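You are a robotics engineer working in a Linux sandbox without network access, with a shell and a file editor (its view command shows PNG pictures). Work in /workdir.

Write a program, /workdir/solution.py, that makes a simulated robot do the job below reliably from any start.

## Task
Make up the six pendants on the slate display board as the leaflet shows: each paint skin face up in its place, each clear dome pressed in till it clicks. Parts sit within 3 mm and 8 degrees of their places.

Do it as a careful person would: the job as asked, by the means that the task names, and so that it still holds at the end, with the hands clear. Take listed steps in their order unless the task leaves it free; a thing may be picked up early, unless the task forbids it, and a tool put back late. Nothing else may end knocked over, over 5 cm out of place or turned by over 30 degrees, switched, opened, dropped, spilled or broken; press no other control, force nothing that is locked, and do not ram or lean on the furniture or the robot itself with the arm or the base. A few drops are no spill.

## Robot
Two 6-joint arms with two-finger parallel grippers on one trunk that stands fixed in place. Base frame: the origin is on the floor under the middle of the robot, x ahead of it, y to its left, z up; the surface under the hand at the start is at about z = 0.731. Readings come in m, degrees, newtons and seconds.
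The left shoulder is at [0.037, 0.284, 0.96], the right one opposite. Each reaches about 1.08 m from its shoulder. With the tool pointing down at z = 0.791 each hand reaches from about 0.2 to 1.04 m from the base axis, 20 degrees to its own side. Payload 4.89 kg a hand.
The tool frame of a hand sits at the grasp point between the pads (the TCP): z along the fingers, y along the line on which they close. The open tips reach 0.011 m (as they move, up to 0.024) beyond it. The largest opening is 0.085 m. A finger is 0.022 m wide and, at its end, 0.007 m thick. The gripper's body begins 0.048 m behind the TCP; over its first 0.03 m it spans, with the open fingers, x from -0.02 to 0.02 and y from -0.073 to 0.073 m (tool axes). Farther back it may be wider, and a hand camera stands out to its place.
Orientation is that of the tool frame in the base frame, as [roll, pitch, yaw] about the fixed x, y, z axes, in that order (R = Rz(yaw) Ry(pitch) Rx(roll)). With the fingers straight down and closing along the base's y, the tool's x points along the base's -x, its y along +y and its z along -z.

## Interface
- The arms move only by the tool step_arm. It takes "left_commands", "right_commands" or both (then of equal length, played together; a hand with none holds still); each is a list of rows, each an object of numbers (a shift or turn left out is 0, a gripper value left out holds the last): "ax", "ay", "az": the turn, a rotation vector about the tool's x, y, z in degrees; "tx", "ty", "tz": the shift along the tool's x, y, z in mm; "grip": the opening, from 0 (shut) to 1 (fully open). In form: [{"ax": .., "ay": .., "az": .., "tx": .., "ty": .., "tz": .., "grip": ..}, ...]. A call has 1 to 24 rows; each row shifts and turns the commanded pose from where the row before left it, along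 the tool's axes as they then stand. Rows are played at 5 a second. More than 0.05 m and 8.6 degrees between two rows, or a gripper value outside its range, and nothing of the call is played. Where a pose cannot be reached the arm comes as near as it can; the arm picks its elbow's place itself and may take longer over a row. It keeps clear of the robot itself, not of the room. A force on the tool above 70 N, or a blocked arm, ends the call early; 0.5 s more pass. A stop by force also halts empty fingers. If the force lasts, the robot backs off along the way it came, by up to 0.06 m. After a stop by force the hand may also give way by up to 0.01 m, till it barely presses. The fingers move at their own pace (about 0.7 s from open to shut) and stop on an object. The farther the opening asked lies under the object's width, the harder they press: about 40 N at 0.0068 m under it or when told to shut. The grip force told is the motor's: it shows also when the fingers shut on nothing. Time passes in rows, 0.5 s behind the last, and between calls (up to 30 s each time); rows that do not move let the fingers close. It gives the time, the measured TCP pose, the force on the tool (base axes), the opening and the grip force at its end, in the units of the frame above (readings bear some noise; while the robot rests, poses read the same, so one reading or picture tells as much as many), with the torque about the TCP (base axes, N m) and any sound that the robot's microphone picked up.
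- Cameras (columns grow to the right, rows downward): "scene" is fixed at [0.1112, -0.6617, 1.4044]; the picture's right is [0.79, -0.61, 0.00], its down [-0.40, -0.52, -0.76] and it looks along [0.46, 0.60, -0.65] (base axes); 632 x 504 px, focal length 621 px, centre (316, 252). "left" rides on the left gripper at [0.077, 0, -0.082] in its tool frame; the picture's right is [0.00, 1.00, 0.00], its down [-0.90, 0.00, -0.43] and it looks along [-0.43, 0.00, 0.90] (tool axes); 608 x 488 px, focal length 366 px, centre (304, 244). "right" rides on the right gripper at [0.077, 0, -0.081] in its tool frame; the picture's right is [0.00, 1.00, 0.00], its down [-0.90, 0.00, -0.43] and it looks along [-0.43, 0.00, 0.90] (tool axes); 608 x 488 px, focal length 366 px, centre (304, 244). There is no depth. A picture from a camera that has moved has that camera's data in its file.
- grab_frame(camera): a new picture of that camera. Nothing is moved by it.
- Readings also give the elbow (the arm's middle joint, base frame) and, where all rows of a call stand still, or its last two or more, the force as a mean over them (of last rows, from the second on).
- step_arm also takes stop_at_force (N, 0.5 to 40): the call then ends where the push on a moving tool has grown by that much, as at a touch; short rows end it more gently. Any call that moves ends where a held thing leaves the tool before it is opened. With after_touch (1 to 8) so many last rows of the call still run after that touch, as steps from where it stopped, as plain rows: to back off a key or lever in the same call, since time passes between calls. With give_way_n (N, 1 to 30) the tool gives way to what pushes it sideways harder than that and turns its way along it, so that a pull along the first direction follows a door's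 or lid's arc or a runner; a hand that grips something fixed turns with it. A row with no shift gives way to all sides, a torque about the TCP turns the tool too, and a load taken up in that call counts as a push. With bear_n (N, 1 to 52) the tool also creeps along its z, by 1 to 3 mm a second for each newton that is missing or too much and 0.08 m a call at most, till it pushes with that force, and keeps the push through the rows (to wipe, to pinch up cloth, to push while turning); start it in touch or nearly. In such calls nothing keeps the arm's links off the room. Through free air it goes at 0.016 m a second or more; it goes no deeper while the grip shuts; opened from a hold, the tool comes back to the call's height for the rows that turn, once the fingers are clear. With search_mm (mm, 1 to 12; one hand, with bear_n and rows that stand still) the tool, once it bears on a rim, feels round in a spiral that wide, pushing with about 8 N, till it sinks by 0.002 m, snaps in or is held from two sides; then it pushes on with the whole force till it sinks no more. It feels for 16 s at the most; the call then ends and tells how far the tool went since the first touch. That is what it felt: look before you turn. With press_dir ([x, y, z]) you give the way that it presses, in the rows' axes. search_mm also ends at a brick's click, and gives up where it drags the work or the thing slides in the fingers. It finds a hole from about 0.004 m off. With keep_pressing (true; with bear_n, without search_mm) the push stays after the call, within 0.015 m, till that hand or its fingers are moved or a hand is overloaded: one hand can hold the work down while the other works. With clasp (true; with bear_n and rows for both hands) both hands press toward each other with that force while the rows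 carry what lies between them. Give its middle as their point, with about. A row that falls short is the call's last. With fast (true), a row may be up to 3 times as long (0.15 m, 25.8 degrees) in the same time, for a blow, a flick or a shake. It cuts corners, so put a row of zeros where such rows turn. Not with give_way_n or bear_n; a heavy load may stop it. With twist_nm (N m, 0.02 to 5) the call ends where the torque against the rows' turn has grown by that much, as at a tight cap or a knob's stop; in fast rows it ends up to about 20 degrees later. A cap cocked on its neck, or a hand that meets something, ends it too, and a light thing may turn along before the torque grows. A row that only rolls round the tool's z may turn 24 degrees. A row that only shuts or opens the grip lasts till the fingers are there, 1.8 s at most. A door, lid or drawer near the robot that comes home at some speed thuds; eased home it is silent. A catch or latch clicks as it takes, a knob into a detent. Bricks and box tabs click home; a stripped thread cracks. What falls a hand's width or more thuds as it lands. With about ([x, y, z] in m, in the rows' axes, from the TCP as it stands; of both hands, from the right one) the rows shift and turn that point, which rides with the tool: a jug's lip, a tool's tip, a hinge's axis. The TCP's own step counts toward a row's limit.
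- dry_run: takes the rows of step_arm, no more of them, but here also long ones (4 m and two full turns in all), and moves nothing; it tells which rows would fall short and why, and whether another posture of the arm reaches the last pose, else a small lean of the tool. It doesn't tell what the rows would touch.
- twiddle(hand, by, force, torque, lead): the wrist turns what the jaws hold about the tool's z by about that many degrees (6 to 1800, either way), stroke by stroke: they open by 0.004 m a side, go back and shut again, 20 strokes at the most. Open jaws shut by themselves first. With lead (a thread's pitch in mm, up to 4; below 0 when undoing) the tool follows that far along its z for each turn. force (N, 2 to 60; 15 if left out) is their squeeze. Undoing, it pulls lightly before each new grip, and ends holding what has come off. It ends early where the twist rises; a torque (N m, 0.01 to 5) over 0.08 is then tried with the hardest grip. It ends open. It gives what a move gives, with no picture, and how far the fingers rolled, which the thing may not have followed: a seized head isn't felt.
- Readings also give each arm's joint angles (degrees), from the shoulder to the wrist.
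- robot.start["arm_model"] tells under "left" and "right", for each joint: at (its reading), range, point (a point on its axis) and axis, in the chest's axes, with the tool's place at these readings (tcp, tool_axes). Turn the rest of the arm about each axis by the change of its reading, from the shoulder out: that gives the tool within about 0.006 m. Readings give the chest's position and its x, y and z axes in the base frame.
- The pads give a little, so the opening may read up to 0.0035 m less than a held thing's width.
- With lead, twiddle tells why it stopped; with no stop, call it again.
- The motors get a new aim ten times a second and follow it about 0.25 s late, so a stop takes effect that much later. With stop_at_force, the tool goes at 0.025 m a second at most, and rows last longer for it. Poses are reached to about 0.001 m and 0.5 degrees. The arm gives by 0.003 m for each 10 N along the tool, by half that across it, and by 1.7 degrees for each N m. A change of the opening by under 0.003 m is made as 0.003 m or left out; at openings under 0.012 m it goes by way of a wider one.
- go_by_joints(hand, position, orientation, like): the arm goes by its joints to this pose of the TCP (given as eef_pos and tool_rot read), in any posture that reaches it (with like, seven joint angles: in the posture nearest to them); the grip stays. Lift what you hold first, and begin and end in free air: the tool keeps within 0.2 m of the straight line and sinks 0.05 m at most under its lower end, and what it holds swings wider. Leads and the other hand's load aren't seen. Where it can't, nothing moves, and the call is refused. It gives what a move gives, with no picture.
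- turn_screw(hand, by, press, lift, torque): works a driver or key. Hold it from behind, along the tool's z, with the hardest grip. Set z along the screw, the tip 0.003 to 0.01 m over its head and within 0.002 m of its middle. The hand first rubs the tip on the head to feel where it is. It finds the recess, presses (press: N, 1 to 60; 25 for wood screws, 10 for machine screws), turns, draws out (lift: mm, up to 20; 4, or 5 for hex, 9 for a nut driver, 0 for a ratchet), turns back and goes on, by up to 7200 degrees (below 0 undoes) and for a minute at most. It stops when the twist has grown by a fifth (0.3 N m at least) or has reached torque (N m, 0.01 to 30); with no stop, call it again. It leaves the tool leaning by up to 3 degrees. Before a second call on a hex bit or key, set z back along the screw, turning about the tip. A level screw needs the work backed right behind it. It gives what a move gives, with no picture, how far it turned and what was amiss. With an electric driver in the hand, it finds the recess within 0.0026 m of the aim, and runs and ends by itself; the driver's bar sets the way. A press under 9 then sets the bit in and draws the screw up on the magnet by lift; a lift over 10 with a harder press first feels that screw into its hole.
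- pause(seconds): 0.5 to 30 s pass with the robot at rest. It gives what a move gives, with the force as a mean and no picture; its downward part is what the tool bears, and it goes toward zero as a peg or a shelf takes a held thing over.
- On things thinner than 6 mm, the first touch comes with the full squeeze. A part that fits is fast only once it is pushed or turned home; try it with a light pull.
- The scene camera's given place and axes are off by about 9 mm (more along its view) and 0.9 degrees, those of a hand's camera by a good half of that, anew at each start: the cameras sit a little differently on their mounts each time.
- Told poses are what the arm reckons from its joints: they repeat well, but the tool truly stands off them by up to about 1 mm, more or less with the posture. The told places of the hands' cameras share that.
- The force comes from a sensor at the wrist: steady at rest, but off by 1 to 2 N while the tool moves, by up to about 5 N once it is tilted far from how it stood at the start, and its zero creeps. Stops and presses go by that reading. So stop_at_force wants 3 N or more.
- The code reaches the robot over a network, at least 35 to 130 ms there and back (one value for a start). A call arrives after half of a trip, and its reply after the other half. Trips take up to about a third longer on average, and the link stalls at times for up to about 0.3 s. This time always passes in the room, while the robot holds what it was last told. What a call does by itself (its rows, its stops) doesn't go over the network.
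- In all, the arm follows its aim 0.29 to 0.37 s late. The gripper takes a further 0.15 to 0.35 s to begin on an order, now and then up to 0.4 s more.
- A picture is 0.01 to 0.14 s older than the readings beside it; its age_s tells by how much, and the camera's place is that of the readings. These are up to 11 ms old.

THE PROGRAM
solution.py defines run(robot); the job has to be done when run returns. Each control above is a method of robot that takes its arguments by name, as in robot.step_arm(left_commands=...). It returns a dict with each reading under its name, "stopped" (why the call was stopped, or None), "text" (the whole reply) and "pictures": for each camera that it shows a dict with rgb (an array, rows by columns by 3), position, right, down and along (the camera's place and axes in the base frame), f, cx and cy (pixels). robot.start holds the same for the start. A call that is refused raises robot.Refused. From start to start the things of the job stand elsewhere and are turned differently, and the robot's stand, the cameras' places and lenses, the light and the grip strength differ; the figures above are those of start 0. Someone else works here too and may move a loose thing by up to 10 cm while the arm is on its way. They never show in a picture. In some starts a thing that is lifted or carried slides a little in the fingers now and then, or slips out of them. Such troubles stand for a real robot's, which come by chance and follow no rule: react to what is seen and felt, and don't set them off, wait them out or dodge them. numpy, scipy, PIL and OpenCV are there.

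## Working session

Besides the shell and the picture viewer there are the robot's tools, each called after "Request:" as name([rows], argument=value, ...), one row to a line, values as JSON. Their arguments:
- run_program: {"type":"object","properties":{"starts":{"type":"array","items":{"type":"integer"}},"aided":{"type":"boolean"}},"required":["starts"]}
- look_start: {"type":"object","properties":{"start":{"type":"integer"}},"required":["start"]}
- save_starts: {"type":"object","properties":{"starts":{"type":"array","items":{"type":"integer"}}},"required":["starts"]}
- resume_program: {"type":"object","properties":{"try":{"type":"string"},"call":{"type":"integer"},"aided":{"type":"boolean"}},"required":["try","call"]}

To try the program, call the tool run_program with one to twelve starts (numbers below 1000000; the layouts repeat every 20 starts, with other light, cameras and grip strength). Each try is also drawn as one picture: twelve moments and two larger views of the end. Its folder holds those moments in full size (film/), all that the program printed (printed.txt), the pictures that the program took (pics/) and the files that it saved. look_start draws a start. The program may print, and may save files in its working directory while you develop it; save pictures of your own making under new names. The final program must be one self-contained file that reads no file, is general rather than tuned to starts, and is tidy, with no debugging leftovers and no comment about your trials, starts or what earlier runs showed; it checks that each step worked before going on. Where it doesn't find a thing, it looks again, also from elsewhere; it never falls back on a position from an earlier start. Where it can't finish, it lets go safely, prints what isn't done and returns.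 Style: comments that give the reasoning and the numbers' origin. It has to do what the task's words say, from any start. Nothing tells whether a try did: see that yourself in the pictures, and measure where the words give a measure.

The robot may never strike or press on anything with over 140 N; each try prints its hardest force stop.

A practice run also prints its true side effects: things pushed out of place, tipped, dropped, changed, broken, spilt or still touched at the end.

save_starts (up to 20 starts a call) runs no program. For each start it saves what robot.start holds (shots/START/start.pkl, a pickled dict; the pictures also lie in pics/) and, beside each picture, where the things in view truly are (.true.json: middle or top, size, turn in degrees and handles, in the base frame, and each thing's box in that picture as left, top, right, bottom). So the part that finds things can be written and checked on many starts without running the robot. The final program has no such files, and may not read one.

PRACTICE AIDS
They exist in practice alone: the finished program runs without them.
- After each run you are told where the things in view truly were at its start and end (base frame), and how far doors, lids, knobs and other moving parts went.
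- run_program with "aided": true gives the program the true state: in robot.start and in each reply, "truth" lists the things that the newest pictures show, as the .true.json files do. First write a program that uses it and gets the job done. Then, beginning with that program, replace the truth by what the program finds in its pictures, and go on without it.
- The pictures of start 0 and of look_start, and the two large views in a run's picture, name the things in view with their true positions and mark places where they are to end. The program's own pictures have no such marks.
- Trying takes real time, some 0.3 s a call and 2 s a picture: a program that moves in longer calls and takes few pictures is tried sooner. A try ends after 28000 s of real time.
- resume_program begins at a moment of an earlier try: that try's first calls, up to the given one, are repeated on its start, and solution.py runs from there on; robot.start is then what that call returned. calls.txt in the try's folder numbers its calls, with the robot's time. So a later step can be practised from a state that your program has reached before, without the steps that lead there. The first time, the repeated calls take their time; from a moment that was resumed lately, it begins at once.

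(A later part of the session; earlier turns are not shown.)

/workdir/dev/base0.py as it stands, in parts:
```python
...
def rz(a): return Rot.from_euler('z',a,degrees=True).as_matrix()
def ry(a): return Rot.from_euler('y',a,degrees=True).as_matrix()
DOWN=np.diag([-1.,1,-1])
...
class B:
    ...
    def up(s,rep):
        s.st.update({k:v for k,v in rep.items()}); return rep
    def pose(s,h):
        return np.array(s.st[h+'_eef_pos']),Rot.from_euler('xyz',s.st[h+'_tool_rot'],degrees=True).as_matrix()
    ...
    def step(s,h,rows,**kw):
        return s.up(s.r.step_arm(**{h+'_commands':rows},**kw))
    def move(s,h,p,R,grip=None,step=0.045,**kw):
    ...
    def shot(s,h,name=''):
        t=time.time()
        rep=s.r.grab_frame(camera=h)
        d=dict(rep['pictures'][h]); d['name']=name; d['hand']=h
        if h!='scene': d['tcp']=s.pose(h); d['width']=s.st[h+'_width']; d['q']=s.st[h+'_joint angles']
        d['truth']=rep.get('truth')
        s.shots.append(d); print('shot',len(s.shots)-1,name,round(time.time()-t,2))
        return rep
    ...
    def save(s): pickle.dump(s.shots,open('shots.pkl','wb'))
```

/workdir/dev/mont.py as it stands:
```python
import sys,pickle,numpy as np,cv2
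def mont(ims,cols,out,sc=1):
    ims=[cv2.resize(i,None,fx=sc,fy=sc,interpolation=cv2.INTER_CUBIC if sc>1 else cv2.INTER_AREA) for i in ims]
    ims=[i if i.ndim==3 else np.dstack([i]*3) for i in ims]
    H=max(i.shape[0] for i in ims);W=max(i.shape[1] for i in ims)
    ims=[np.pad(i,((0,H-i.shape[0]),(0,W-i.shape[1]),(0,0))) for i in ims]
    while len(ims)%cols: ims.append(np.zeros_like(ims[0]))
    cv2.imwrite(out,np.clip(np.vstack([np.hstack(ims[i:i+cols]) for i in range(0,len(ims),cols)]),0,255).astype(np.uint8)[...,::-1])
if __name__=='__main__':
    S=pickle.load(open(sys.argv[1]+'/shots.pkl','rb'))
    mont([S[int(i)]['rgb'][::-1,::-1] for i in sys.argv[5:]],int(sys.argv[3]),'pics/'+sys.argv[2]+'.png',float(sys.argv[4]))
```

Request:
run_program(starts=[30,31,32,33,34,35,36,37,38,39], aided=true)

```text
start 30: the program ran to its end; ended at 22 s after 19 calls; force stops 0; side effects: none; picture: runs/006_start30/film.png
truly, at the start (base frame, m): slate display board middle [0.529, 0.125, 0.743], turned 5.0 degrees; display strip middle [0.348, 0.097, 0.741], turned 77.0 degrees; display strip middle [0.574, 0.558, 0.741], turned -121.0 degrees; pendant bezel middle [0.293, 0.335, 0.739], turned 128.0 degrees; red paint skin disc middle [0.578, -0.033, 0.755], turned -88.0 degrees; pendant bezel middle [0.445, 0.437, 0.739], turned 95.0 degrees; yellow paint skin disc middle [0.583, -0.157, 0.755], turned -88.0 degrees; pendant bezel middle [0.347, 0.482, 0.739], turned 126.0 degrees; green paint skin disc middle [0.516, -0.036, 0.755], turned -88.0 degrees; pendant bezel middle [0.436, 0.252, 0.739], turned -80.0 degrees; blue paint skin disc middle [0.521, -0.16, 0.755], turned -88.0 degrees; pendant bezel middle [0.387, 0.566, 0.739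], turned -61.0 degrees; purple paint skin disc middle [0.518, -0.098, 0.755], turned -88.0 degrees; pendant bezel middle [0.524, 0.272, 0.739], turned 64.0 degrees; pink paint skin disc middle [0.58, -0.095, 0.755], turned -88.0 degrees; clear dome middle [0.393, -0.274, 0.741], turned 127.0 degrees
truly, at the end (base frame, m): slate display board middle [0.529, 0.125, 0.743], turned 5.0 degrees; display strip middle [0.348, 0.097, 0.741], turned 77.0 degrees; display strip middle [0.574, 0.558, 0.741], turned -121.0 degrees; pendant bezel middle [0.293, 0.335, 0.739], turned 128.0 degrees; red paint skin disc middle [0.578, -0.033, 0.755], turned -88.0 degrees; pendant bezel middle [0.445, 0.437, 0.739], turned 95.0 degrees; yellow paint skin disc middle [0.583, -0.157, 0.755], turned -88.0 degrees; green paint skin disc middle [0.516, -0.036, 0.755], turned -88.0 degrees; pendant bezel middle [0.436, 0.252, 0.739], turned -80.0 degrees; blue paint skin disc middle [0.521, -0.16, 0.755], turned -88.0 degrees; purple paint skin disc middle [0.518, -0.098, 0.755], turned -88.0 degrees; pendant bezel middle [0.524, 0.272, 0.739], turned 64.0 degrees; pink paint skin disc middle [0.58, -0.095, 0.755], turned -88.0 degrees; clear dome middle [0.393, -0.274, 0.741], turned 127.0 degrees; clear dome middle [0.438, -0.107, 0.747], turned -27.0 degrees; clear dome middle [0.451, -0.207, 0.747], turned -46.0 degrees

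start 31: the program ran to its end; ended at 21 s after 19 calls; force stops 0; side effects: none; picture: runs/006_start31/film.png
truly, at the start (base frame, m): slate display board middle [0.51, 0.23, 0.747], turned 12.0 degrees; display strip middle [0.319, 0.121, 0.745], turned -102.0 degrees; display strip middle [0.761, 0.462, 0.745], turned -4.0 degrees; pendant bezel middle [0.306, 0.431, 0.743], turned -33.0 degrees; red paint skin disc middle [0.604, -0.051, 0.759], turned -87.0 degrees; pendant bezel middle [0.551, 0.42, 0.743], turned 34.0 degrees; yellow paint skin disc middle [0.611, -0.175, 0.759], turned -87.0 degrees; pendant bezel middle [0.337, 0.305, 0.743], turned 61.0 degrees; green paint skin disc middle [0.543, -0.054, 0.759], turned -87.0 degrees; pendant bezel middle [0.431, 0.468, 0.743], turned 38.0 degrees; blue paint skin disc middle [0.549, -0.178, 0.759], turned -87.0 degrees; pendant bezel middle [0.429, 0.375, 0.743], turned 163.0 degrees; purple paint skin disc middle [0.546, -0.116, 0.759], turned -87.0 degrees; pendant bezel middle [0.346, 0.526, 0.743], turned -146.0 degrees; pink paint skin disc middle [0.608, -0.113, 0.759], turned -87.0 degrees; clear dome middle [0.258, -0.075, 0.745], turned -135.0 degrees
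truly, at the end (base frame, m): slate display board middle [0.51, 0.23, 0.747], turned 12.0 degrees; display strip middle [0.319, 0.121, 0.745], turned -102.0 degrees; display strip middle [0.761, 0.462, 0.745], turned -4.0 degrees; pendant bezel middle [0.306, 0.431, 0.743], turned -33.0 degrees; red paint skin disc middle [0.604, -0.051, 0.759], turned -87.0 degrees; pendant bezel middle [0.551, 0.42, 0.743], turned 34.0 degrees; yellow paint skin disc middle [0.611, -0.175, 0.759], turned -87.0 degrees; pendant bezel middle [0.337, 0.305, 0.743], turned 61.0 degrees; green paint skin disc middle [0.543, -0.054, 0.759], turned -87.0 degrees; pendant bezel middle [0.431, 0.468, 0.743], turned 38.0 degrees; blue paint skin disc middle [0.549, -0.178, 0.759], turned -87.0 degrees; pendant bezel middle [0.429, 0.375, 0.743], turned 163.0 degrees; purple paint skin disc middle [0.546, -0.116, 0.759], turned -87.0 degrees; pendant bezel middle [0.346, 0.526, 0.743], turned -146.0 degrees; pink paint skin disc middle [0.608, -0.113, 0.759], turned -87.0 degrees; clear dome middle [0.258, -0.075, 0.745], turned -135.0 degrees

start 32: the program ran to its end; ended at 23 s after 19 calls; force stops 0; side effects: none; picture: runs/006_start32/film.png
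truly, at the start (base frame, m): slate display board middle [0.644, 0.12, 0.736], turned -89.0 degrees; display strip middle [0.458, 0.035, 0.734], turned -43.0 degrees; display strip middle [0.567, 0.479, 0.734], turned -175.0 degrees; pendant bezel middle [0.32, 0.419, 0.733], turned -22.0 degrees; red paint skin disc middle [0.733, -0.035, 0.748], turned -74.0 degrees; yellow paint skin disc middle [0.767, -0.155, 0.748], turned -74.0 degrees; pendant bezel middle [0.379, 0.33, 0.733], turned 1.0 degrees; green paint skin disc middle [0.674, -0.052, 0.748], turned -74.0 degrees; blue paint skin disc middle [0.707, -0.171, 0.748], turned -74.0 degrees; pendant bezel middle [0.633, 0.379, 0.733], turned -19.0 degrees; purple paint skin disc middle [0.69, -0.112, 0.748], turned -74.0 degrees; pendant bezel middle [0.449, 0.264, 0.733], turned 42.0 degrees; pink paint skin disc middle [0.75, -0.095, 0.748], turned -74.0 degrees; clear dome middle [0.677, -0.265, 0.735], turned -142.0 degrees; clear dome middle [0.878, -0.179, 0.735], turned 76.0 degrees; clear dome middle [0.631, -0.207, 0.741], turned -13.0 degrees
truly, at the end (base frame, m): slate display board middle [0.644, 0.12, 0.736], turned -89.0 degrees; display strip middle [0.458, 0.035, 0.734], turned -43.0 degrees; display strip middle [0.567, 0.479, 0.734], turned -175.0 degrees; pendant bezel middle [0.32, 0.419, 0.733], turned -22.0 degrees; red paint skin disc middle [0.733, -0.035, 0.748], turned -74.0 degrees; yellow paint skin disc middle [0.767, -0.155, 0.748], turned -74.0 degrees; pendant bezel middle [0.379, 0.33, 0.733], turned 1.0 degrees; green paint skin disc middle [0.674, -0.052, 0.748], turned -74.0 degrees; blue paint skin disc middle [0.707, -0.171, 0.748], turned -74.0 degrees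; pendant bezel middle [0.633, 0.379, 0.733], turned -19.0 degrees; purple paint skin disc middle [0.69, -0.112, 0.748], turned -74.0 degrees; pendant bezel middle [0.449, 0.264, 0.733], turned 42.0 degrees; pink paint skin disc middle [0.75, -0.095, 0.748], turned -74.0 degrees; clear dome middle [0.677, -0.265, 0.735], turned -142.0 degrees; clear dome middle [0.878, -0.179, 0.735], turned 76.0 degrees; clear dome middle [0.631, -0.207, 0.741], turned -13.0 degrees

start 33: the program ran to its end; ended at 23 s after 19 calls; force stops 0; side effects: none; picture: runs/006_start33/film.png
truly, at the start (base frame, m): slate display board middle [0.59, 0.206, 0.735], turned 78.0 degrees; display strip middle [0.448, 0.218, 0.733], turned -100.0 degrees; display strip middle [0.769, 0.562, 0.733], turned 77.0 degrees; pendant bezel middle [0.524, 0.658, 0.732], turned -146.0 degrees; red paint skin disc middle [0.665, -0.054, 0.747], turned -100.0 degrees; pendant bezel middle [0.581, 0.363, 0.732], turned -20.0 degrees; yellow paint skin disc middle [0.642, -0.176, 0.747], turned -100.0 degrees; pendant bezel middle [0.449, 0.404, 0.732], turned -167.0 degrees; green paint skin disc middle [0.604, -0.043, 0.747], turned -100.0 degrees; pendant bezel middle [0.671, 0.615, 0.732], turned 133.0 degrees; blue paint skin disc middle [0.581, -0.165, 0.747], turned -100.0 degrees; pendant bezel middle [0.761, 0.346, 0.732], turned -142.0 degrees; purple paint skin disc middle [0.592, -0.104, 0.747], turned -100.0 degrees; pendant bezel middle [0.493, 0.514, 0.732], turned -103.0 degrees; pink paint skin disc middle [0.653, -0.115, 0.747], turned -100.0 degrees; clear dome middle [0.324, 0.06, 0.734], turned -128.0 degrees
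truly, at the end (base frame, m): slate display board middle [0.59, 0.206, 0.735], turned 78.0 degrees; display strip middle [0.448, 0.218, 0.733], turned -100.0 degrees; display strip middle [0.769, 0.562, 0.733], turned 77.0 degrees; pendant bezel middle [0.524, 0.658, 0.732], turned -146.0 degrees; red paint skin disc middle [0.665, -0.054, 0.747], turned -100.0 degrees; pendant bezel middle [0.581, 0.363, 0.732], turned -20.0 degrees; yellow paint skin disc middle [0.642, -0.176, 0.747], turned -100.0 degrees; pendant bezel middle [0.449, 0.404, 0.732], turned -167.0 degrees; green paint skin disc middle [0.604, -0.043, 0.747], turned -100.0 degrees; pendant bezel middle [0.671, 0.615, 0.732], turned 133.0 degrees; blue paint skin disc middle [0.581, -0.165, 0.747], turned -100.0 degrees; pendant bezel middle [0.761, 0.346, 0.732], turned -142.0 degrees; purple paint skin disc middle [0.592, -0.104, 0.747], turned -100.0 degrees; pendant bezel middle [0.493, 0.514, 0.732], turned -103.0 degrees; pink paint skin disc middle [0.653, -0.115, 0.747], turned -100.0 degrees; clear dome middle [0.324, 0.06, 0.734], turned -128.0 degrees

start 34: the program ran to its end; ended at 21 s after 19 calls; force stops 0; side effects: none; picture: runs/006_start34/film.png
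truly, at the start (base frame, m): slate display board middle [0.747, 0.19, 0.746], turned -108.0 degrees; display strip middle [0.582, 0.257, 0.744], turned -96.0 degrees; display strip middle [1.018, 0.445, 0.744], turned 158.0 degrees; pendant bezel middle [0.858, 0.595, 0.743], turned -126.0 degrees; red paint skin disc middle [0.809, -0.009, 0.758], turned -110.0 degrees; pendant bezel middle [0.854, 0.522, 0.743], turned 61.0 degrees; yellow paint skin disc middle [0.766, -0.125, 0.758], turned -110.0 degrees; pendant bezel middle [0.754, 0.385, 0.743], turned -113.0 degrees; green paint skin disc middle [0.751, 0.013, 0.758], turned -110.0 degrees; pendant bezel middle [0.912, 0.371, 0.743], turned -151.0 degrees; blue paint skin disc middle [0.708, -0.104, 0.758], turned -110.0 degrees; pendant bezel middle [0.664, 0.399, 0.743], turned -160.0 degrees; purple paint skin disc middle [0.729, -0.045, 0.758], turned -110.0 degrees; pendant bezel middle [0.748, 0.515, 0.743], turned 99.0 degrees; pink paint skin disc middle [0.787, -0.067, 0.758], turned -110.0 degrees; clear dome middle [0.56, 0.017, 0.751], turned 61.0 degrees
truly, at the end (base frame, m): slate display board middle [0.747, 0.19, 0.746], turned -108.0 degrees; display strip middle [0.582, 0.257, 0.744], turned -96.0 degrees; display strip middle [1.018, 0.445, 0.744], turned 158.0 degrees; pendant bezel middle [0.858, 0.595, 0.743], turned -126.0 degrees; red paint skin disc middle [0.809, -0.009, 0.758], turned -110.0 degrees; pendant bezel middle [0.854, 0.522, 0.743], turned 61.0 degrees; yellow paint skin disc middle [0.766, -0.125, 0.758], turned -110.0 degrees; pendant bezel middle [0.754, 0.385, 0.743], turned -113.0 degrees; green paint skin disc middle [0.751, 0.013, 0.758], turned -110.0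 degrees; pendant bezel middle [0.912, 0.371, 0.743], turned -151.0 degrees; blue paint skin disc middle [0.708, -0.104, 0.758], turned -110.0 degrees; pendant bezel middle [0.664, 0.399, 0.743], turned -160.0 degrees; purple paint skin disc middle [0.729, -0.045, 0.758], turned -110.0 degrees; pendant bezel middle [0.748, 0.515, 0.743], turned 99.0 degrees; pink paint skin disc middle [0.787, -0.067, 0.758], turned -110.0 degrees; clear dome middle [0.56, 0.017, 0.751], turned 61.0 degrees

start 35: the program ran to its end; ended at 24 s after 19 calls; force stops 0; side effects: none; picture: runs/006_start35/film.png
truly, at the start (base frame, m): slate display board middle [0.534, 0.137, 0.743], turned -95.0 degrees; display strip middle [0.376, 0.111, 0.741], turned -81.0 degrees; display strip middle [0.657, 0.38, 0.741], turned -104.0 degrees; red paint skin disc middle [0.604, -0.076, 0.755], turned -65.0 degrees; pendant bezel middle [0.463, 0.445, 0.739], turned 93.0 degrees; yellow paint skin disc middle [0.657, -0.188, 0.755], turned -65.0 degrees; pendant bezel middle [0.445, 0.528, 0.739], turned 51.0 degrees; green paint skin disc middle [0.548, -0.102, 0.755], turned -65.0 degrees; pendant bezel middle [0.539, 0.511, 0.739], turned -174.0 degrees; blue paint skin disc middle [0.601, -0.214, 0.755], turned -65.0 degrees; pendant bezel middle [0.436, 0.342, 0.739], turned -148.0 degrees; purple paint skin disc middle [0.574, -0.158, 0.755], turned -65.0 degrees; pendant bezel middle [0.539, 0.321, 0.739], turned 20.0 degrees; pink paint skin disc middle [0.63, -0.132, 0.755], turned -65.0 degrees; clear dome middle [0.292, -0.282, 0.741], turned -105.0 degrees; clear dome middle [0.283, -0.034, 0.741], turned 132.0 degrees
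truly, at the end (base frame, m): slate display board middle [0.534, 0.137, 0.743], turned -95.0 degrees; display strip middle [0.376, 0.111, 0.741], turned -81.0 degrees; display strip middle [0.657, 0.38, 0.741], turned -104.0 degrees; pendant bezel middle [0.349, 0.253, 0.739], turned -110.0 degrees; red paint skin disc middle [0.604, -0.076, 0.755], turned -65.0 degrees; pendant bezel middle [0.463, 0.445, 0.739], turned 93.0 degrees; yellow paint skin disc middle [0.657, -0.188, 0.755], turned -65.0 degrees; pendant bezel middle [0.445, 0.528, 0.739], turned 51.0 degrees; green paint skin disc middle [0.548, -0.102, 0.755], turned -65.0 degrees; pendant bezel middle [0.539, 0.511, 0.739], turned -174.0 degrees; blue paint skin disc middle [0.601, -0.214, 0.755], turned -65.0 degrees; pendant bezel middle [0.436, 0.342, 0.739], turned -148.0 degrees; purple paint skin disc middle [0.574, -0.158, 0.755], turned -65.0 degrees; pendant bezel middle [0.539, 0.321, 0.739], turned 20.0 degrees; pink paint skin disc middle [0.63, -0.132, 0.755], turned -65.0 degrees; clear dome middle [0.292, -0.282, 0.741], turned -105.0 degrees

start 36: the program ran to its end; ended at 21 s after 19 calls; force stops 0; side effects: none; picture: runs/006_start36/film.png
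truly, at the start (base frame, m): slate display board middle [0.75, 0.182, 0.742], turned -107.0 degrees; display strip middle [0.605, 0.36, 0.74], turned 53.0 degrees; display strip middle [0.977, 0.483, 0.74], turned 7.0 degrees; pendant bezel middle [0.64, 0.573, 0.739], turned -10.0 degrees; red paint skin disc middle [0.806, -0.036, 0.754], turned -106.0 degrees; pendant bezel middle [0.765, 0.468, 0.739], turned 26.0 degrees; yellow paint skin disc middle [0.772, -0.155, 0.754], turned -106.0 degrees; pendant bezel middle [0.789, 0.55, 0.739], turned -29.0 degrees; green paint skin disc middle [0.746, -0.019, 0.754], turned -106.0 degrees; pendant bezel middle [0.662, 0.655, 0.739], turned -53.0 degrees; blue paint skin disc middle [0.712, -0.139, 0.754], turned -106.0 degrees; pendant bezel middle [0.63, 0.503, 0.739], turned 175.0 degrees; purple paint skin disc middle [0.729, -0.079, 0.754], turned -106.0 degrees; pendant bezel middle [0.838, 0.334, 0.739], turned 152.0 degrees; pink paint skin disc middle [0.789, -0.096, 0.754], turned -106.0 degrees; clear dome middle [0.611, 0.217, 0.74], turned -26.0 degrees
truly, at the end (base frame, m): slate display board middle [0.75, 0.182, 0.742], turned -107.0 degrees; display strip middle [0.605, 0.36, 0.74], turned 53.0 degrees; display strip middle [0.977, 0.483, 0.74], turned 7.0 degrees; pendant bezel middle [0.64, 0.573, 0.739], turned -10.0 degrees; red paint skin disc middle [0.806, -0.036, 0.754], turned -106.0 degrees; pendant bezel middle [0.765, 0.468, 0.739], turned 26.0 degrees; yellow paint skin disc middle [0.772, -0.155, 0.754], turned -106.0 degrees; pendant bezel middle [0.789, 0.55, 0.739], turned -29.0 degrees; green paint skin disc middle [0.746, -0.019, 0.754], turned -106.0 degrees; pendant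 bezel middle [0.662, 0.655, 0.739], turned -53.0 degrees; blue paint skin disc middle [0.712, -0.139, 0.754], turned -106.0 degrees; pendant bezel middle [0.63, 0.503, 0.739], turned 175.0 degrees; purple paint skin disc middle [0.729, -0.079, 0.754], turned -106.0 degrees; pendant bezel middle [0.838, 0.334, 0.739], turned 152.0 degrees; pink paint skin disc middle [0.789, -0.096, 0.754], turned -106.0 degrees; clear dome middle [0.611, 0.217, 0.74], turned -26.0 degrees

start 37: the program ran to its end; ended at 21 s after 19 calls; force stops 0; side effects: none; picture: runs/006_start37/film.png
truly, at the start (base frame, m): slate display board middle [0.787, 0.191, 0.735], turned -87.0 degrees; display strip middle [0.617, 0.203, 0.733], turned -87.0 degrees; display strip middle [0.974, 0.504, 0.733], turned -150.0 degrees; pendant bezel middle [0.771, 0.58, 0.732], turned -131.0 degrees; red paint skin disc middle [0.872, -0.048, 0.747], turned -87.0 degrees; pendant bezel middle [0.589, 0.553, 0.732], turned -51.0 degrees; yellow paint skin disc middle [0.879, -0.172, 0.747], turned -87.0 degrees; pendant bezel middle [0.569, 0.368, 0.732], turned 75.0 degrees; green paint skin disc middle [0.81, -0.052, 0.747], turned -87.0 degrees; pendant bezel middle [0.753, 0.417, 0.732], turned -61.0 degrees; blue paint skin disc middle [0.817, -0.176, 0.747], turned -87.0 degrees; pendant bezel middle [0.664, 0.369, 0.732], turned -90.0 degrees; purple paint skin disc middle [0.813, -0.114, 0.747], turned -87.0 degrees; pendant bezel middle [0.854, 0.377, 0.732], turned -91.0 degrees; pink paint skin disc middle [0.875, -0.11, 0.747], turned -87.0 degrees; clear dome middle [0.629, -0.064, 0.74], turned 97.0 degrees
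truly, at the end (base frame, m): slate display board middle [0.787, 0.191, 0.735], turned -87.0 degrees; display strip middle [0.617, 0.203, 0.733], turned -87.0 degrees; display strip middle [0.974, 0.504, 0.733], turned -150.0 degrees; pendant bezel middle [0.771, 0.58, 0.732], turned -131.0 degrees; red paint skin disc middle [0.872, -0.048, 0.747], turned -87.0 degrees; pendant bezel middle [0.589, 0.553, 0.732], turned -51.0 degrees; yellow paint skin disc middle [0.879, -0.172, 0.747], turned -87.0 degrees; pendant bezel middle [0.569, 0.368, 0.732], turned 75.0 degrees; green paint skin disc middle [0.81, -0.052, 0.747], turned -87.0 degrees; pendant bezel middle [0.753, 0.417, 0.732], turned -61.0 degrees; blue paint skin disc middle [0.817, -0.176, 0.747], turned -87.0 degrees; pendant bezel middle [0.664, 0.369, 0.732], turned -90.0 degrees; purple paint skin disc middle [0.813, -0.114, 0.747], turned -87.0 degrees; pendant bezel middle [0.854, 0.377, 0.732], turned -91.0 degrees; pink paint skin disc middle [0.875, -0.11, 0.747], turned -87.0 degrees; clear dome middle [0.629, -0.064, 0.74], turned 97.0 degrees

start 38: the program ran to its end; ended at 22 s after 19 calls; force stops 0; side effects: none; picture: runs/006_start38/film.png
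truly, at the start (base frame, m): slate display board middle [0.73, 0.24, 0.749], turned 134.0 degrees; display strip middle [0.556, 0.194, 0.747], turned -60.0 degrees; display strip middle [0.6, 0.644, 0.747], turned 42.0 degrees; pendant bezel middle [0.501, 0.472, 0.746], turned 130.0 degrees; red paint skin disc middle [0.864, 0.116, 0.761], turned -49.0 degrees; pendant bezel middle [0.448, 0.32, 0.746], turned 16.0 degrees; yellow paint skin disc middle [0.946, 0.022, 0.761], turned -49.0 degrees; pendant bezel middle [0.678, 0.426, 0.746], turned 72.0 degrees; green paint skin disc middle [0.817, 0.075, 0.761], turned -49.0 degrees; pendant bezel middle [0.402, 0.465, 0.746], turned -77.0 degrees; blue paint skin disc middle [0.899, -0.018, 0.761], turned -49.0 degrees; pendant bezel middle [0.538, 0.391, 0.746], turned 133.0 degrees; purple paint skin disc middle [0.858, 0.028, 0.761], turned -49.0 degrees; pendant bezel middle [0.319, 0.491, 0.746], turned -57.0 degrees; pink paint skin disc middle [0.905, 0.069, 0.761], turned -49.0 degrees; clear dome middle [0.685, -0.158, 0.748], turned 66.0 degrees
truly, at the end (base frame, m): slate display board middle [0.73, 0.24, 0.749], turned 134.0 degrees; display strip middle [0.556, 0.194, 0.747], turned -60.0 degrees; display strip middle [0.6, 0.644, 0.747], turned 42.0 degrees; pendant bezel middle [0.501, 0.472, 0.746], turned 130.0 degrees; red paint skin disc middle [0.864, 0.116, 0.761], turned -49.0 degrees; pendant bezel middle [0.448, 0.32, 0.746], turned 16.0 degrees; yellow paint skin disc middle [0.946, 0.022, 0.761], turned -49.0 degrees; pendant bezel middle [0.678, 0.426, 0.746], turned 72.0 degrees; green paint skin disc middle [0.817, 0.075, 0.761], turned -49.0 degrees; pendant bezel middle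 [0.402, 0.465, 0.746], turned -77.0 degrees; blue paint skin disc middle [0.899, -0.018, 0.761], turned -49.0 degrees; pendant bezel middle [0.538, 0.391, 0.746], turned 133.0 degrees; purple paint skin disc middle [0.858, 0.028, 0.761], turned -49.0 degrees; pendant bezel middle [0.319, 0.491, 0.746], turned -57.0 degrees; pink paint skin disc middle [0.905, 0.069, 0.761], turned -49.0 degrees; clear dome middle [0.685, -0.158, 0.748], turned 66.0 degrees

start 39: the program ran to its end; ended at 23 s after 19 calls; force stops 0; side effects: none; picture: runs/006_start39/film.png
truly, at the start (base frame, m): slate display board middle [0.515, 0.029, 0.736], turned -88.0 degrees; display strip middle [0.326, 0.025, 0.734], turned -100.0 degrees; display strip middle [0.585, 0.39, 0.734], turned 76.0 degrees; pendant bezel middle [0.453, 0.438, 0.733], turned 97.0 degrees; red paint skin disc middle [0.541, -0.147, 0.748], turned -89.0 degrees; pendant bezel middle [0.341, 0.272, 0.733], turned -27.0 degrees; yellow paint skin disc middle [0.544, -0.271, 0.748], turned -89.0 degrees; pendant bezel middle [0.448, 0.197, 0.733], turned 72.0 degrees; green paint skin disc middle [0.479, -0.149, 0.748], turned -89.0 degrees; pendant bezel middle [0.235, 0.135, 0.733], turned 123.0 degrees; blue paint skin disc middle [0.482, -0.273, 0.748], turned -89.0 degrees; pendant bezel middle [0.376, 0.361, 0.733], turned -137.0 degrees; purple paint skin disc middle [0.481, -0.211, 0.748], turned -89.0 degrees; pendant bezel middle [0.525, 0.226, 0.733], turned -150.0 degrees; pink paint skin disc middle [0.543, -0.209, 0.748], turned -89.0 degrees; clear dome middle [0.625, -0.293, 0.735], turned -60.0 degrees
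truly, at the end (base frame, m): slate display board middle [0.515, 0.029, 0.736], turned -88.0 degrees; display strip middle [0.326, 0.025, 0.734], turned -100.0 degrees; display strip middle [0.585, 0.39, 0.734], turned 76.0 degrees; pendant bezel middle [0.453, 0.438, 0.733], turned 97.0 degrees; red paint skin disc middle [0.541, -0.147, 0.748], turned -89.0 degrees; pendant bezel middle [0.341, 0.272, 0.733], turned -27.0 degrees; yellow paint skin disc middle [0.544, -0.271, 0.748], turned -89.0 degrees; pendant bezel middle [0.448, 0.197, 0.733], turned 72.0 degrees; green paint skin disc middle [0.479, -0.149, 0.748], turned -89.0 degrees; pendant bezel middle [0.235, 0.135, 0.733], turned 123.0 degrees; blue paint skin disc middle [0.482, -0.273, 0.748], turned -89.0 degrees; pendant bezel middle [0.376, 0.361, 0.733], turned -137.0 degrees; purple paint skin disc middle [0.481, -0.211, 0.748], turned -89.0 degrees; pendant bezel middle [0.525, 0.226, 0.733], turned -150.0 degrees; pink paint skin disc middle [0.543, -0.209, 0.748], turned -89.0 degrees; clear dome middle [0.625, -0.293, 0.735], turned -60.0 degrees
```

```bash
cd /workdir; ls runs; df -h .
```

```text
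002_start1
003_start0
004_start0
005_start20
005_start21
005_start22
005_start23
005_start24
005_start25
005_start26
005_start27
005_start28
005_start29
006_start30
006_start31
006_start32
006_start33
006_start34
006_start35
006_start36
006_start37
006_start38
006_start39
Filesystem      Size  Used Avail Use% Mounted on
/dev/vda        252G  1.8G   80G   3% /
```

View /workdir/pics/z.png

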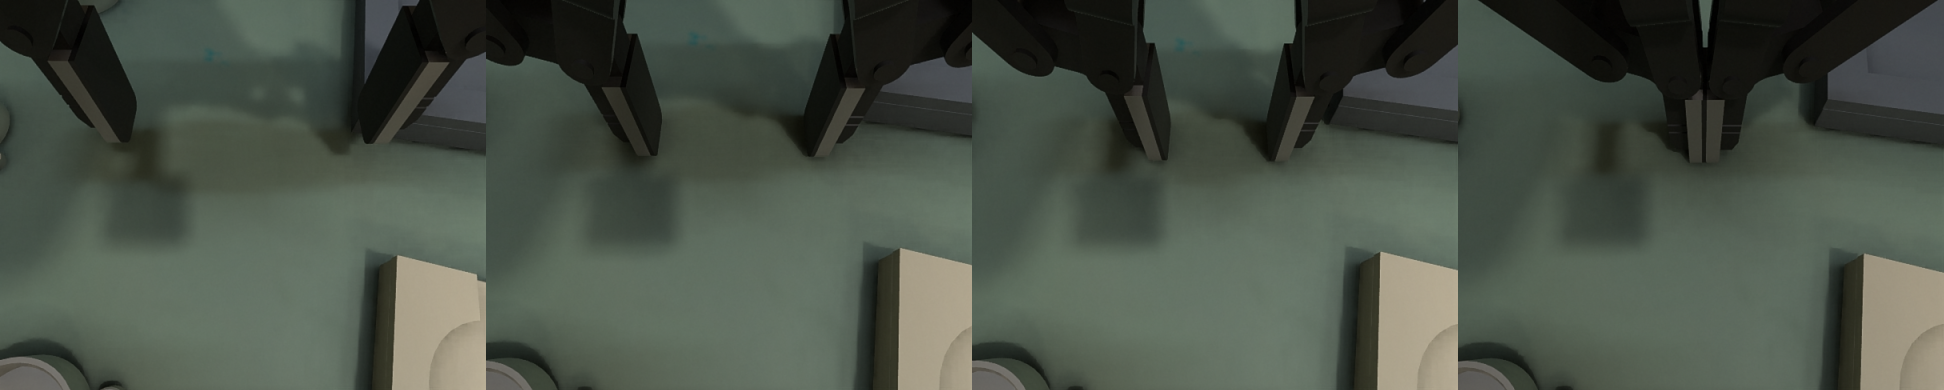

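```bash
cd /workdir; python3 dev/mont.py runs/005_start20 z 4 0.8 3 0 6 7 2 1 5 4;  python3 dev/mont.py runs/006_start34 z2 4 0.8 3 0 6 7 2 1 5 4; grep -h err runs/00[56]*/log.txt | awk -F'[][]' '{split($2,a," "); if (a[1]*a[1]+a[2]*a[2]+a[3]*a[3]>16) print}' | head; grep -h STOP runs/00[56]*/log.txt
cat > dev/q.py <<'E'
from mont import *
import glob
ims=[]
for d in sorted(glob.glob('runs/00[56]_*')):
    S=pickle.load(open(d+'/shots.pkl','rb')); ims.append(S[5]['rgb'][::-1,::-1][60:400,110:490])
    print(d[-2:],[ (round(float(np.median(abs(cv2.Laplacian(S[i]['rgb'][...,1].astype(np.float32),-1)))/.6745/4.47),1),int(np.median(S[i]['rgb'][:280,:,1])),S[i]['f']) for i in (1,5)],end=' ')
mont(ims,5,'pics/z3.png')
E
python3 dev/q.py
```

```text
left err [-155.4  -15.1   -7.6] [-0.05 11.8   0.19] 12.3 [] 1.04 [-24.9, 20.6, 0.0, 76.5, 79.1, 98.2, -23.7] [-0.6, 0.4, 0.2]
STOP stopped in row 4 (left hand): the arm was blocked; the commanded pose is now the measured one
20 [(1.7, 106, 366.3), (0.7, 96, 366.3)] 21 [(0.7, 102, 366.3), (1.0, 97, 366.3)] 22 [(0.7, 57, 366.3), (1.7, 81, 366.3)] 23 [(1.0, 55, 366.3), (0.7, 65, 366.3)] 24 [(0.7, 88, 366.3), (1.7, 76, 366.3)] 25 [(0.7, 90, 366.3), (1.0, 90, 366.3)] 26 [(0.7, 52, 366.3), (0.7, 63, 366.3)] 27 [(0.7, 71, 366.3), (0.7, 72, 366.3)] 28 [(1.0, 68, 366.3), (0.7, 57, 366.3)] 29 [(0.7, 108, 366.3), (0.7, 90, 366.3)] 30 [(1.3, 91, 366.3), (0.7, 102, 366.3)] 31 [(1.3, 101, 366.3), (0.7, 92, 366.3)] 32 [(1.7, 109, 366.3), (0.7, 95, 366.3)] 33 [(1.3, 80, 366.3), (1.0, 108, 366.3)] 34 [(1.3, 56, 366.3), (0.7, 53, 366.3)] 35 [(1.0, 119, 366.3), (0.7, 94, 366.3)] 36 [(0.7, 54, 366.3), (1.0, 65, 366.3)] 37 [(1.3, 55, 366.3), (1.7, 55, 366.3)] 38 [(0.7, 76, 366.3), (1.0, 69, 366.3)] 39 [(2.0, 99, 366.3), (0.7, 89, 366.3)] 
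```

View /workdir/pics/z.png

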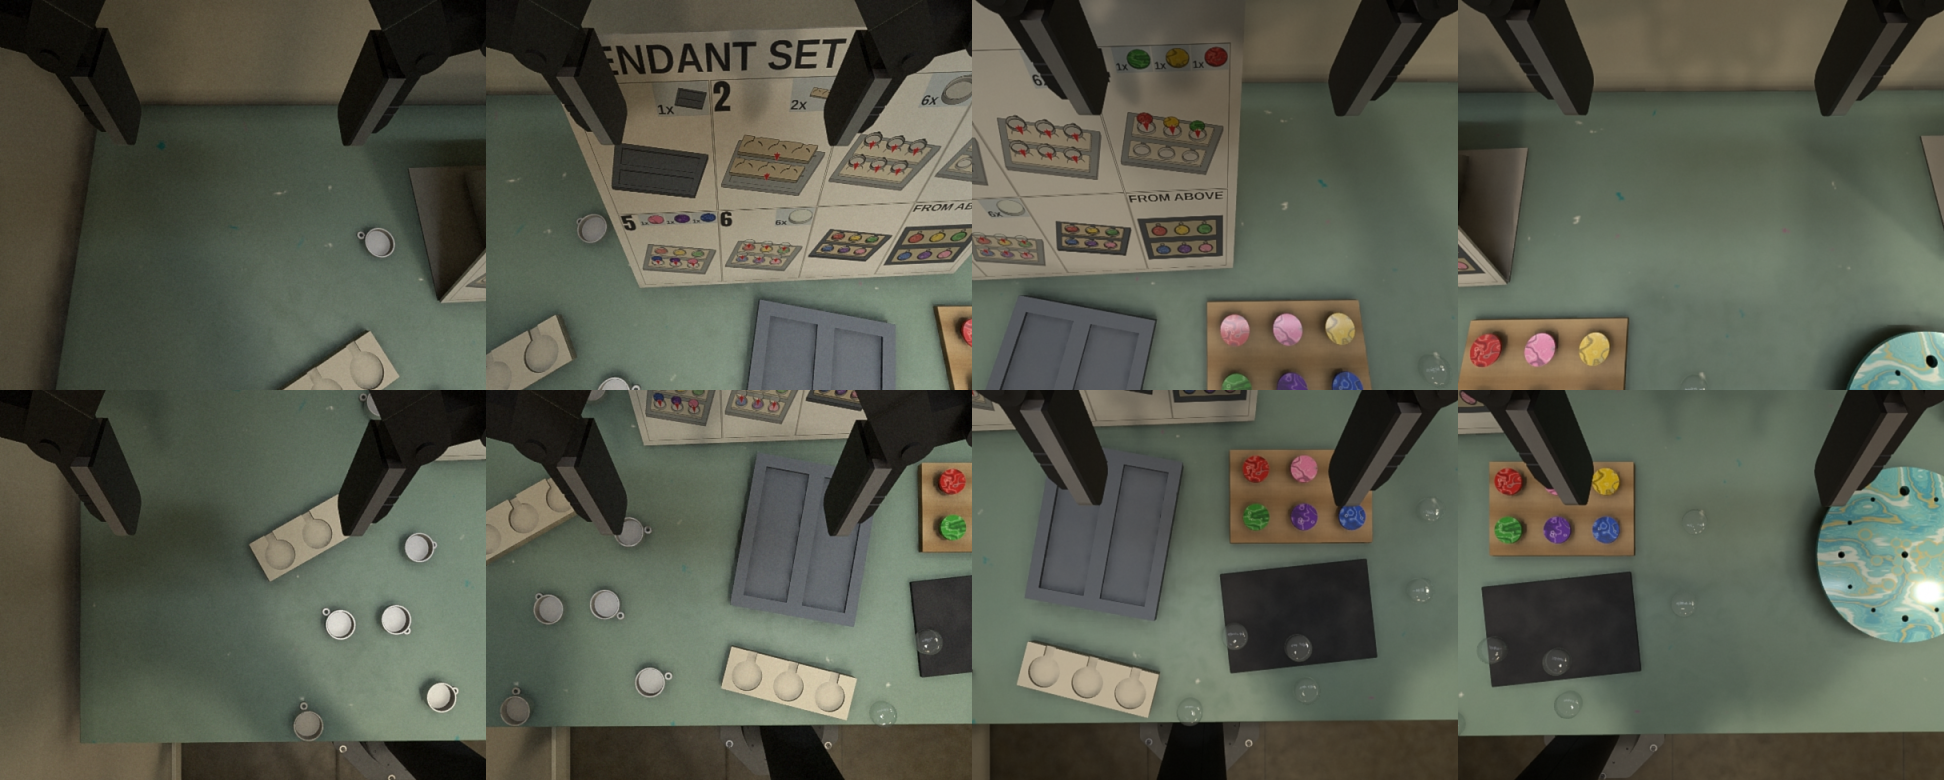

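View /workdir/pics/z2.png

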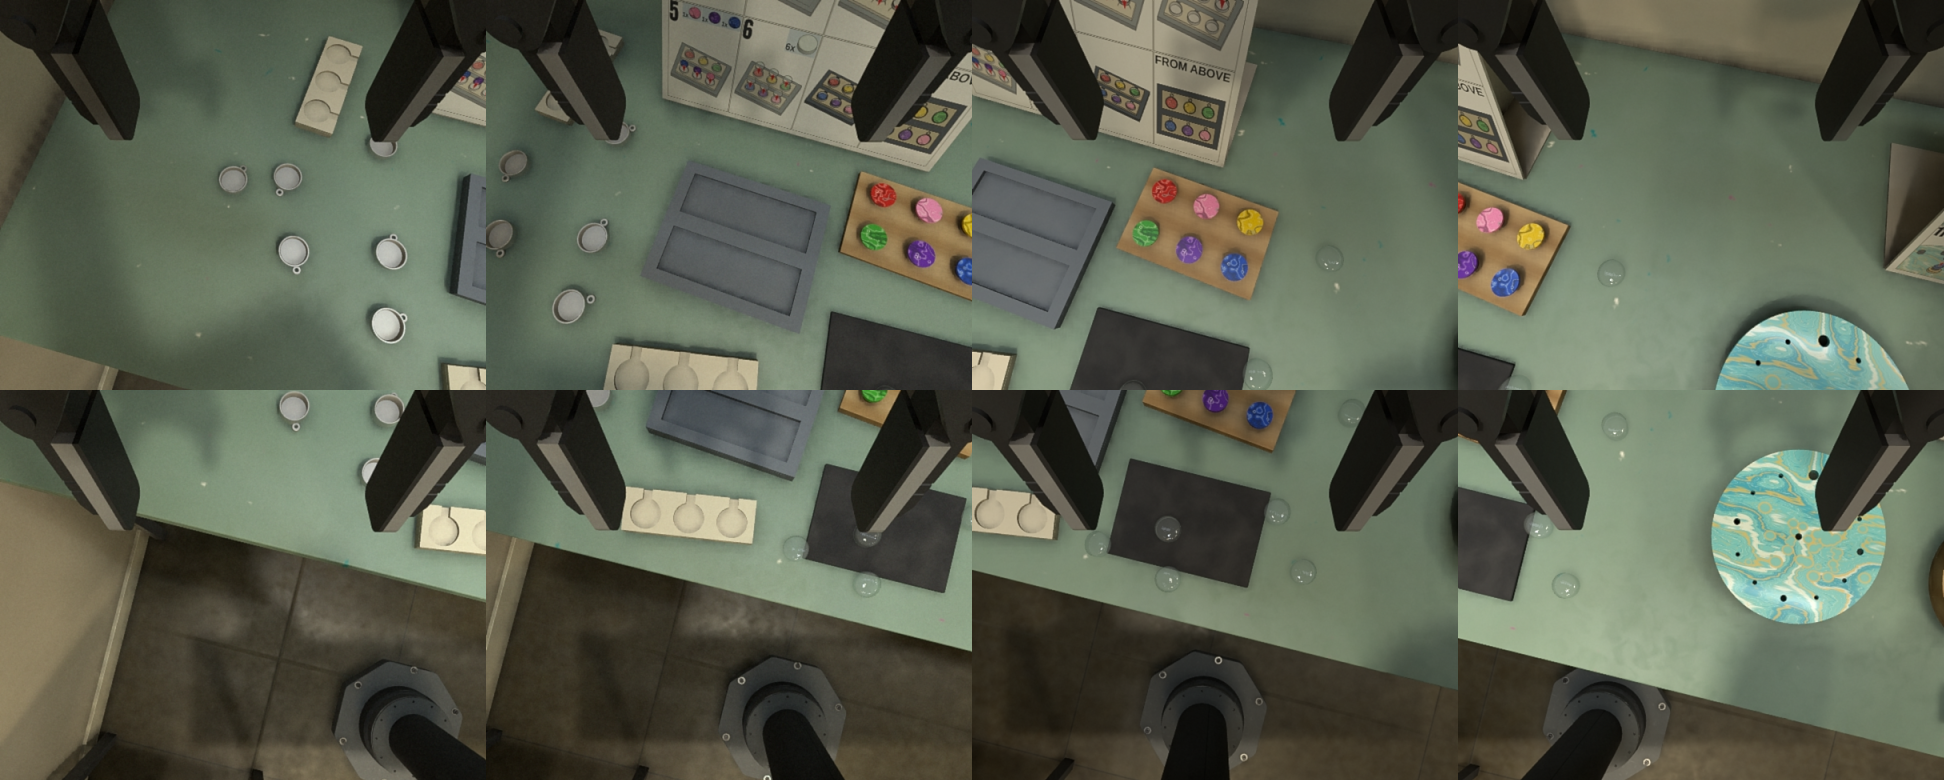

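View /workdir/pics/z3.png

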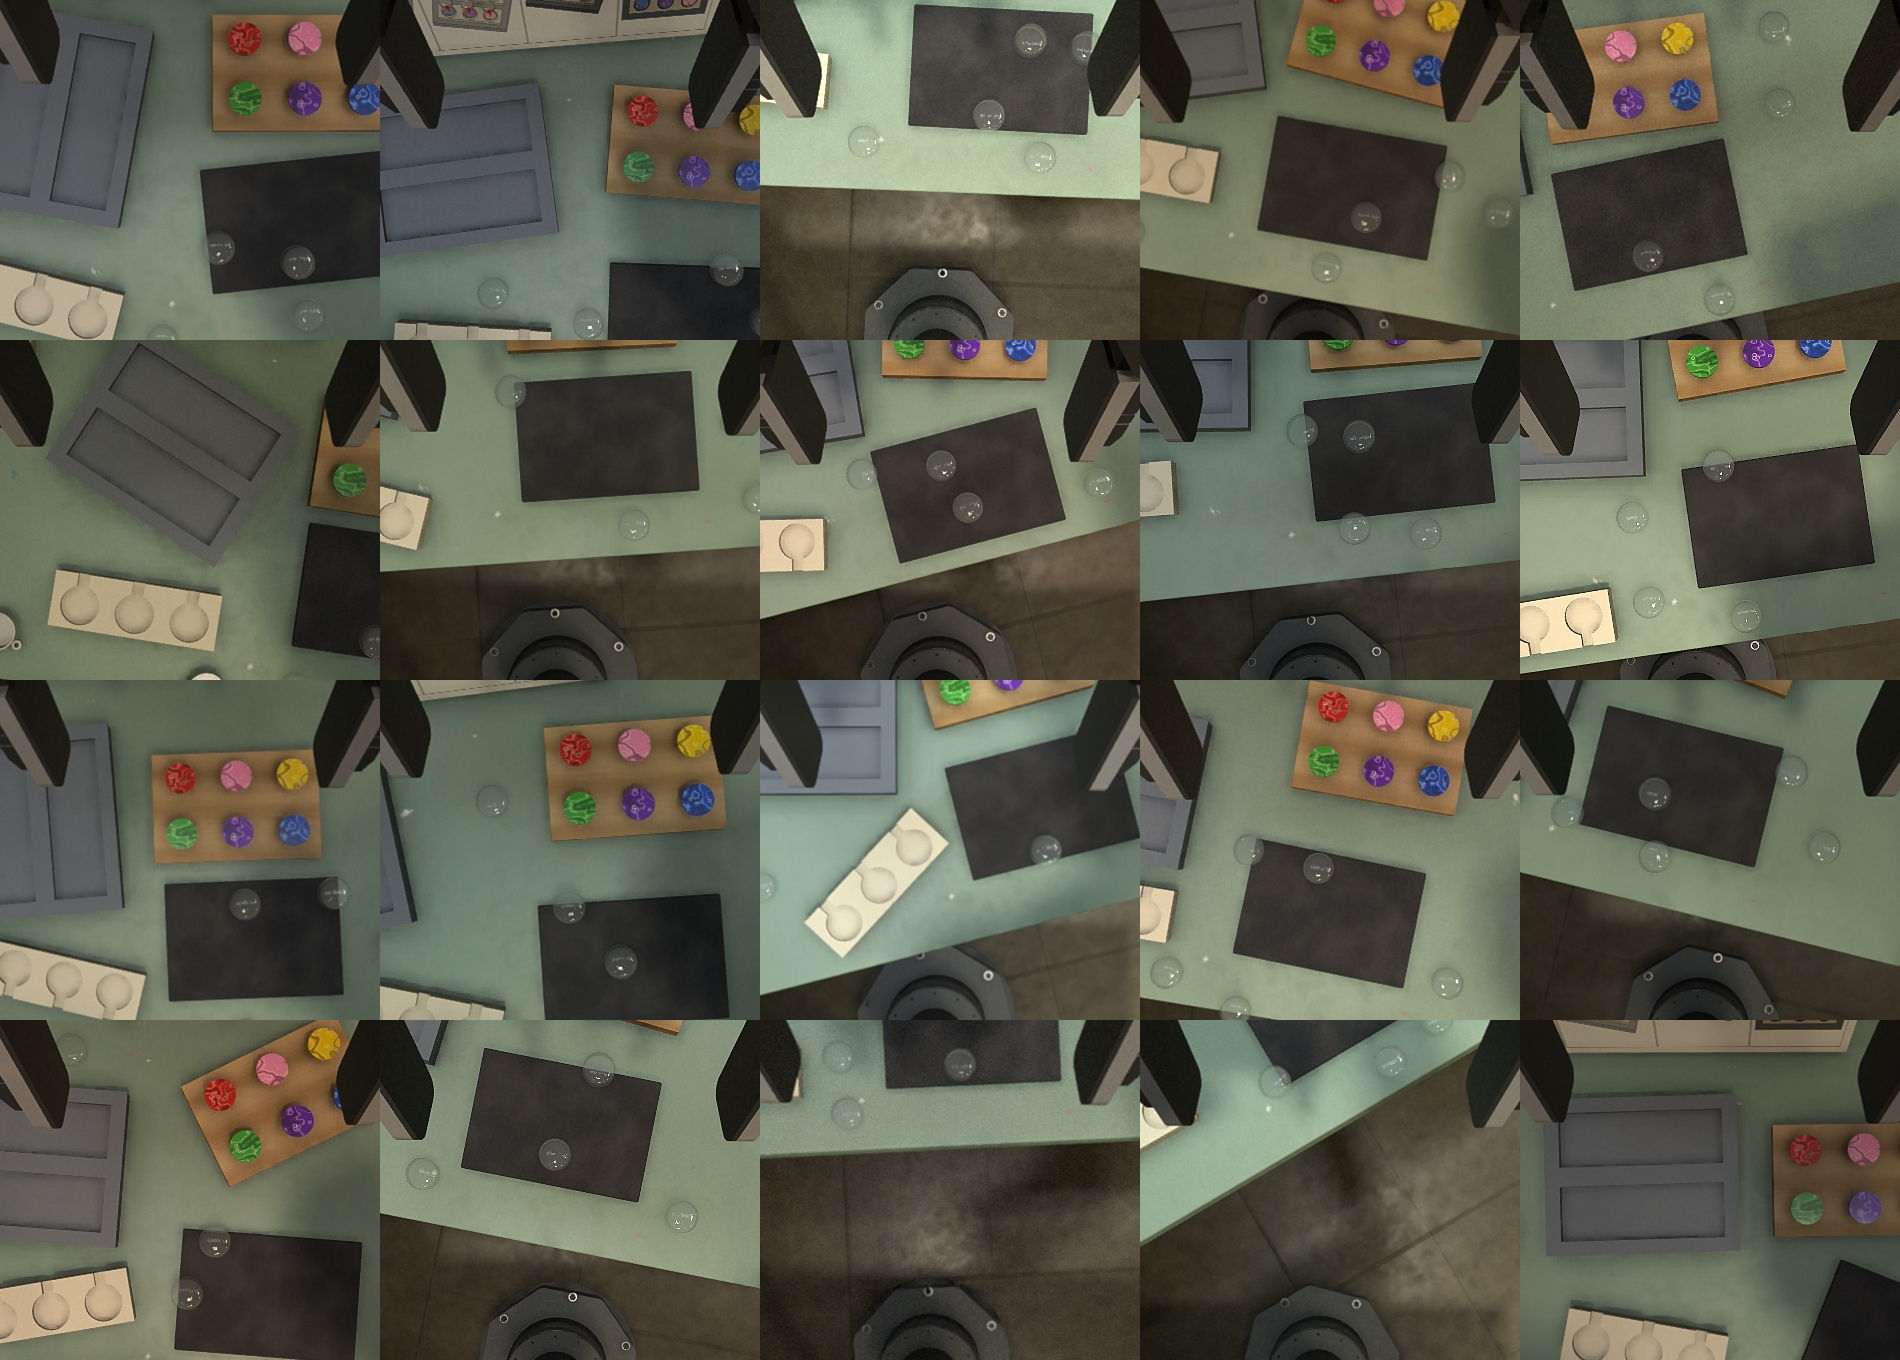

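```bash
cd /workdir; d=$(dirname $(grep -l STOP runs/00[56]*/log.txt)); echo $d; python3 dev/mont.py $d z 2 0.8 2 3
cat dev/base0.py > solution.py; cat >> solution.py <<'E'
def run(robot):
    import io,contextlib
    b=B(robot)
    with contextlib.redirect_stdout(io.StringIO()) as f:
        for h,s in(('left',1),('right',-1)):
            p,R=b.pose(h); p[2]=1.15; b.move(h,p,DOWN); p[0]-=.1
            for yaw,t in((0,0),(s*80,0),(s*80,15),(0,25),(-s*80,0)):
                b.move(h,p,rz(yaw)@DOWN@ry(t)); b.shot(h,'pano')
            b.move(h,p,DOWN)
    b.save()
    if abs(robot.start['left_eef_pos'][0]-.6634)>1e-4: return
    h='left'; rng=np.random.default_rng(0); out=[]
    b.move('right',[.5,-.5,1.1],DOWN)
    def base(v): 
        t=b.pose(h)[1].T@np.array(v,float); return dict(tx=float(t[0]),ty=float(t[1]),tz=float(t[2]))
    for xy in((.45,.24),(.6,.1),(.66,-.16)):
        g0=np.array([*xy,.85]); rad=np.array([xy[0]-.06,xy[1]-.42,0]); rad/=np.linalg.norm(rad); tan=np.cross([0,0,1],rad)
        b.move(h,g0,DOWN)
        for name in('diag','diagdown','down','dither'):
            for rep in range(2):
                g=g0*1000+np.r_[rng.uniform(-3,3,2),0]; o=[]
                for it in range(4):
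                    e=g-b.pose(h)[0]*1000
                    a=3*tan+[0,0,4]; Z=base([0,0,0])
                    rows={'diag':[base(a+e),Z,base(-a/2),base(-a/2),Z,Z],
                          'diagdown':[base(a+e),Z,base(-3*tan),base([0,0,-2]),base([0,0,-2]),Z,Z],
                          'down':[base(e+[0,0,4]),Z,base([0,0,-2]),base([0,0,-2]),Z,Z],
                          'dither':[base(a+e),base(-1.6*a),base(1*a),base(-.6*a),base(.2*a),Z,Z]}[name]
                    b.step(h,rows); e=b.pose(h)[0]*1000-g; o.append('(%.1f %.1f %.1f)'%(e@rad,e@tan,e[2]))
                b.up(robot.pause(seconds=2));e=b.pose(h)[0]*1000-g; o.append('P(%.1f %.1f %.1f)'%(e@rad,e@tan,e[2]))
                for k in range(2):
                    b.step(h,[{'tz':1}]*2);e=b.pose(h)[0]*1000-g; o.append('D(%.1f %.1f %.1f)'%(e@rad,e@tan,e[2]))
                out.append(f'{xy} {name} '+' '.join(o))
    open('log.txt','w').write('\n'.join(out))
E
```

```text
runs/005_start25
```

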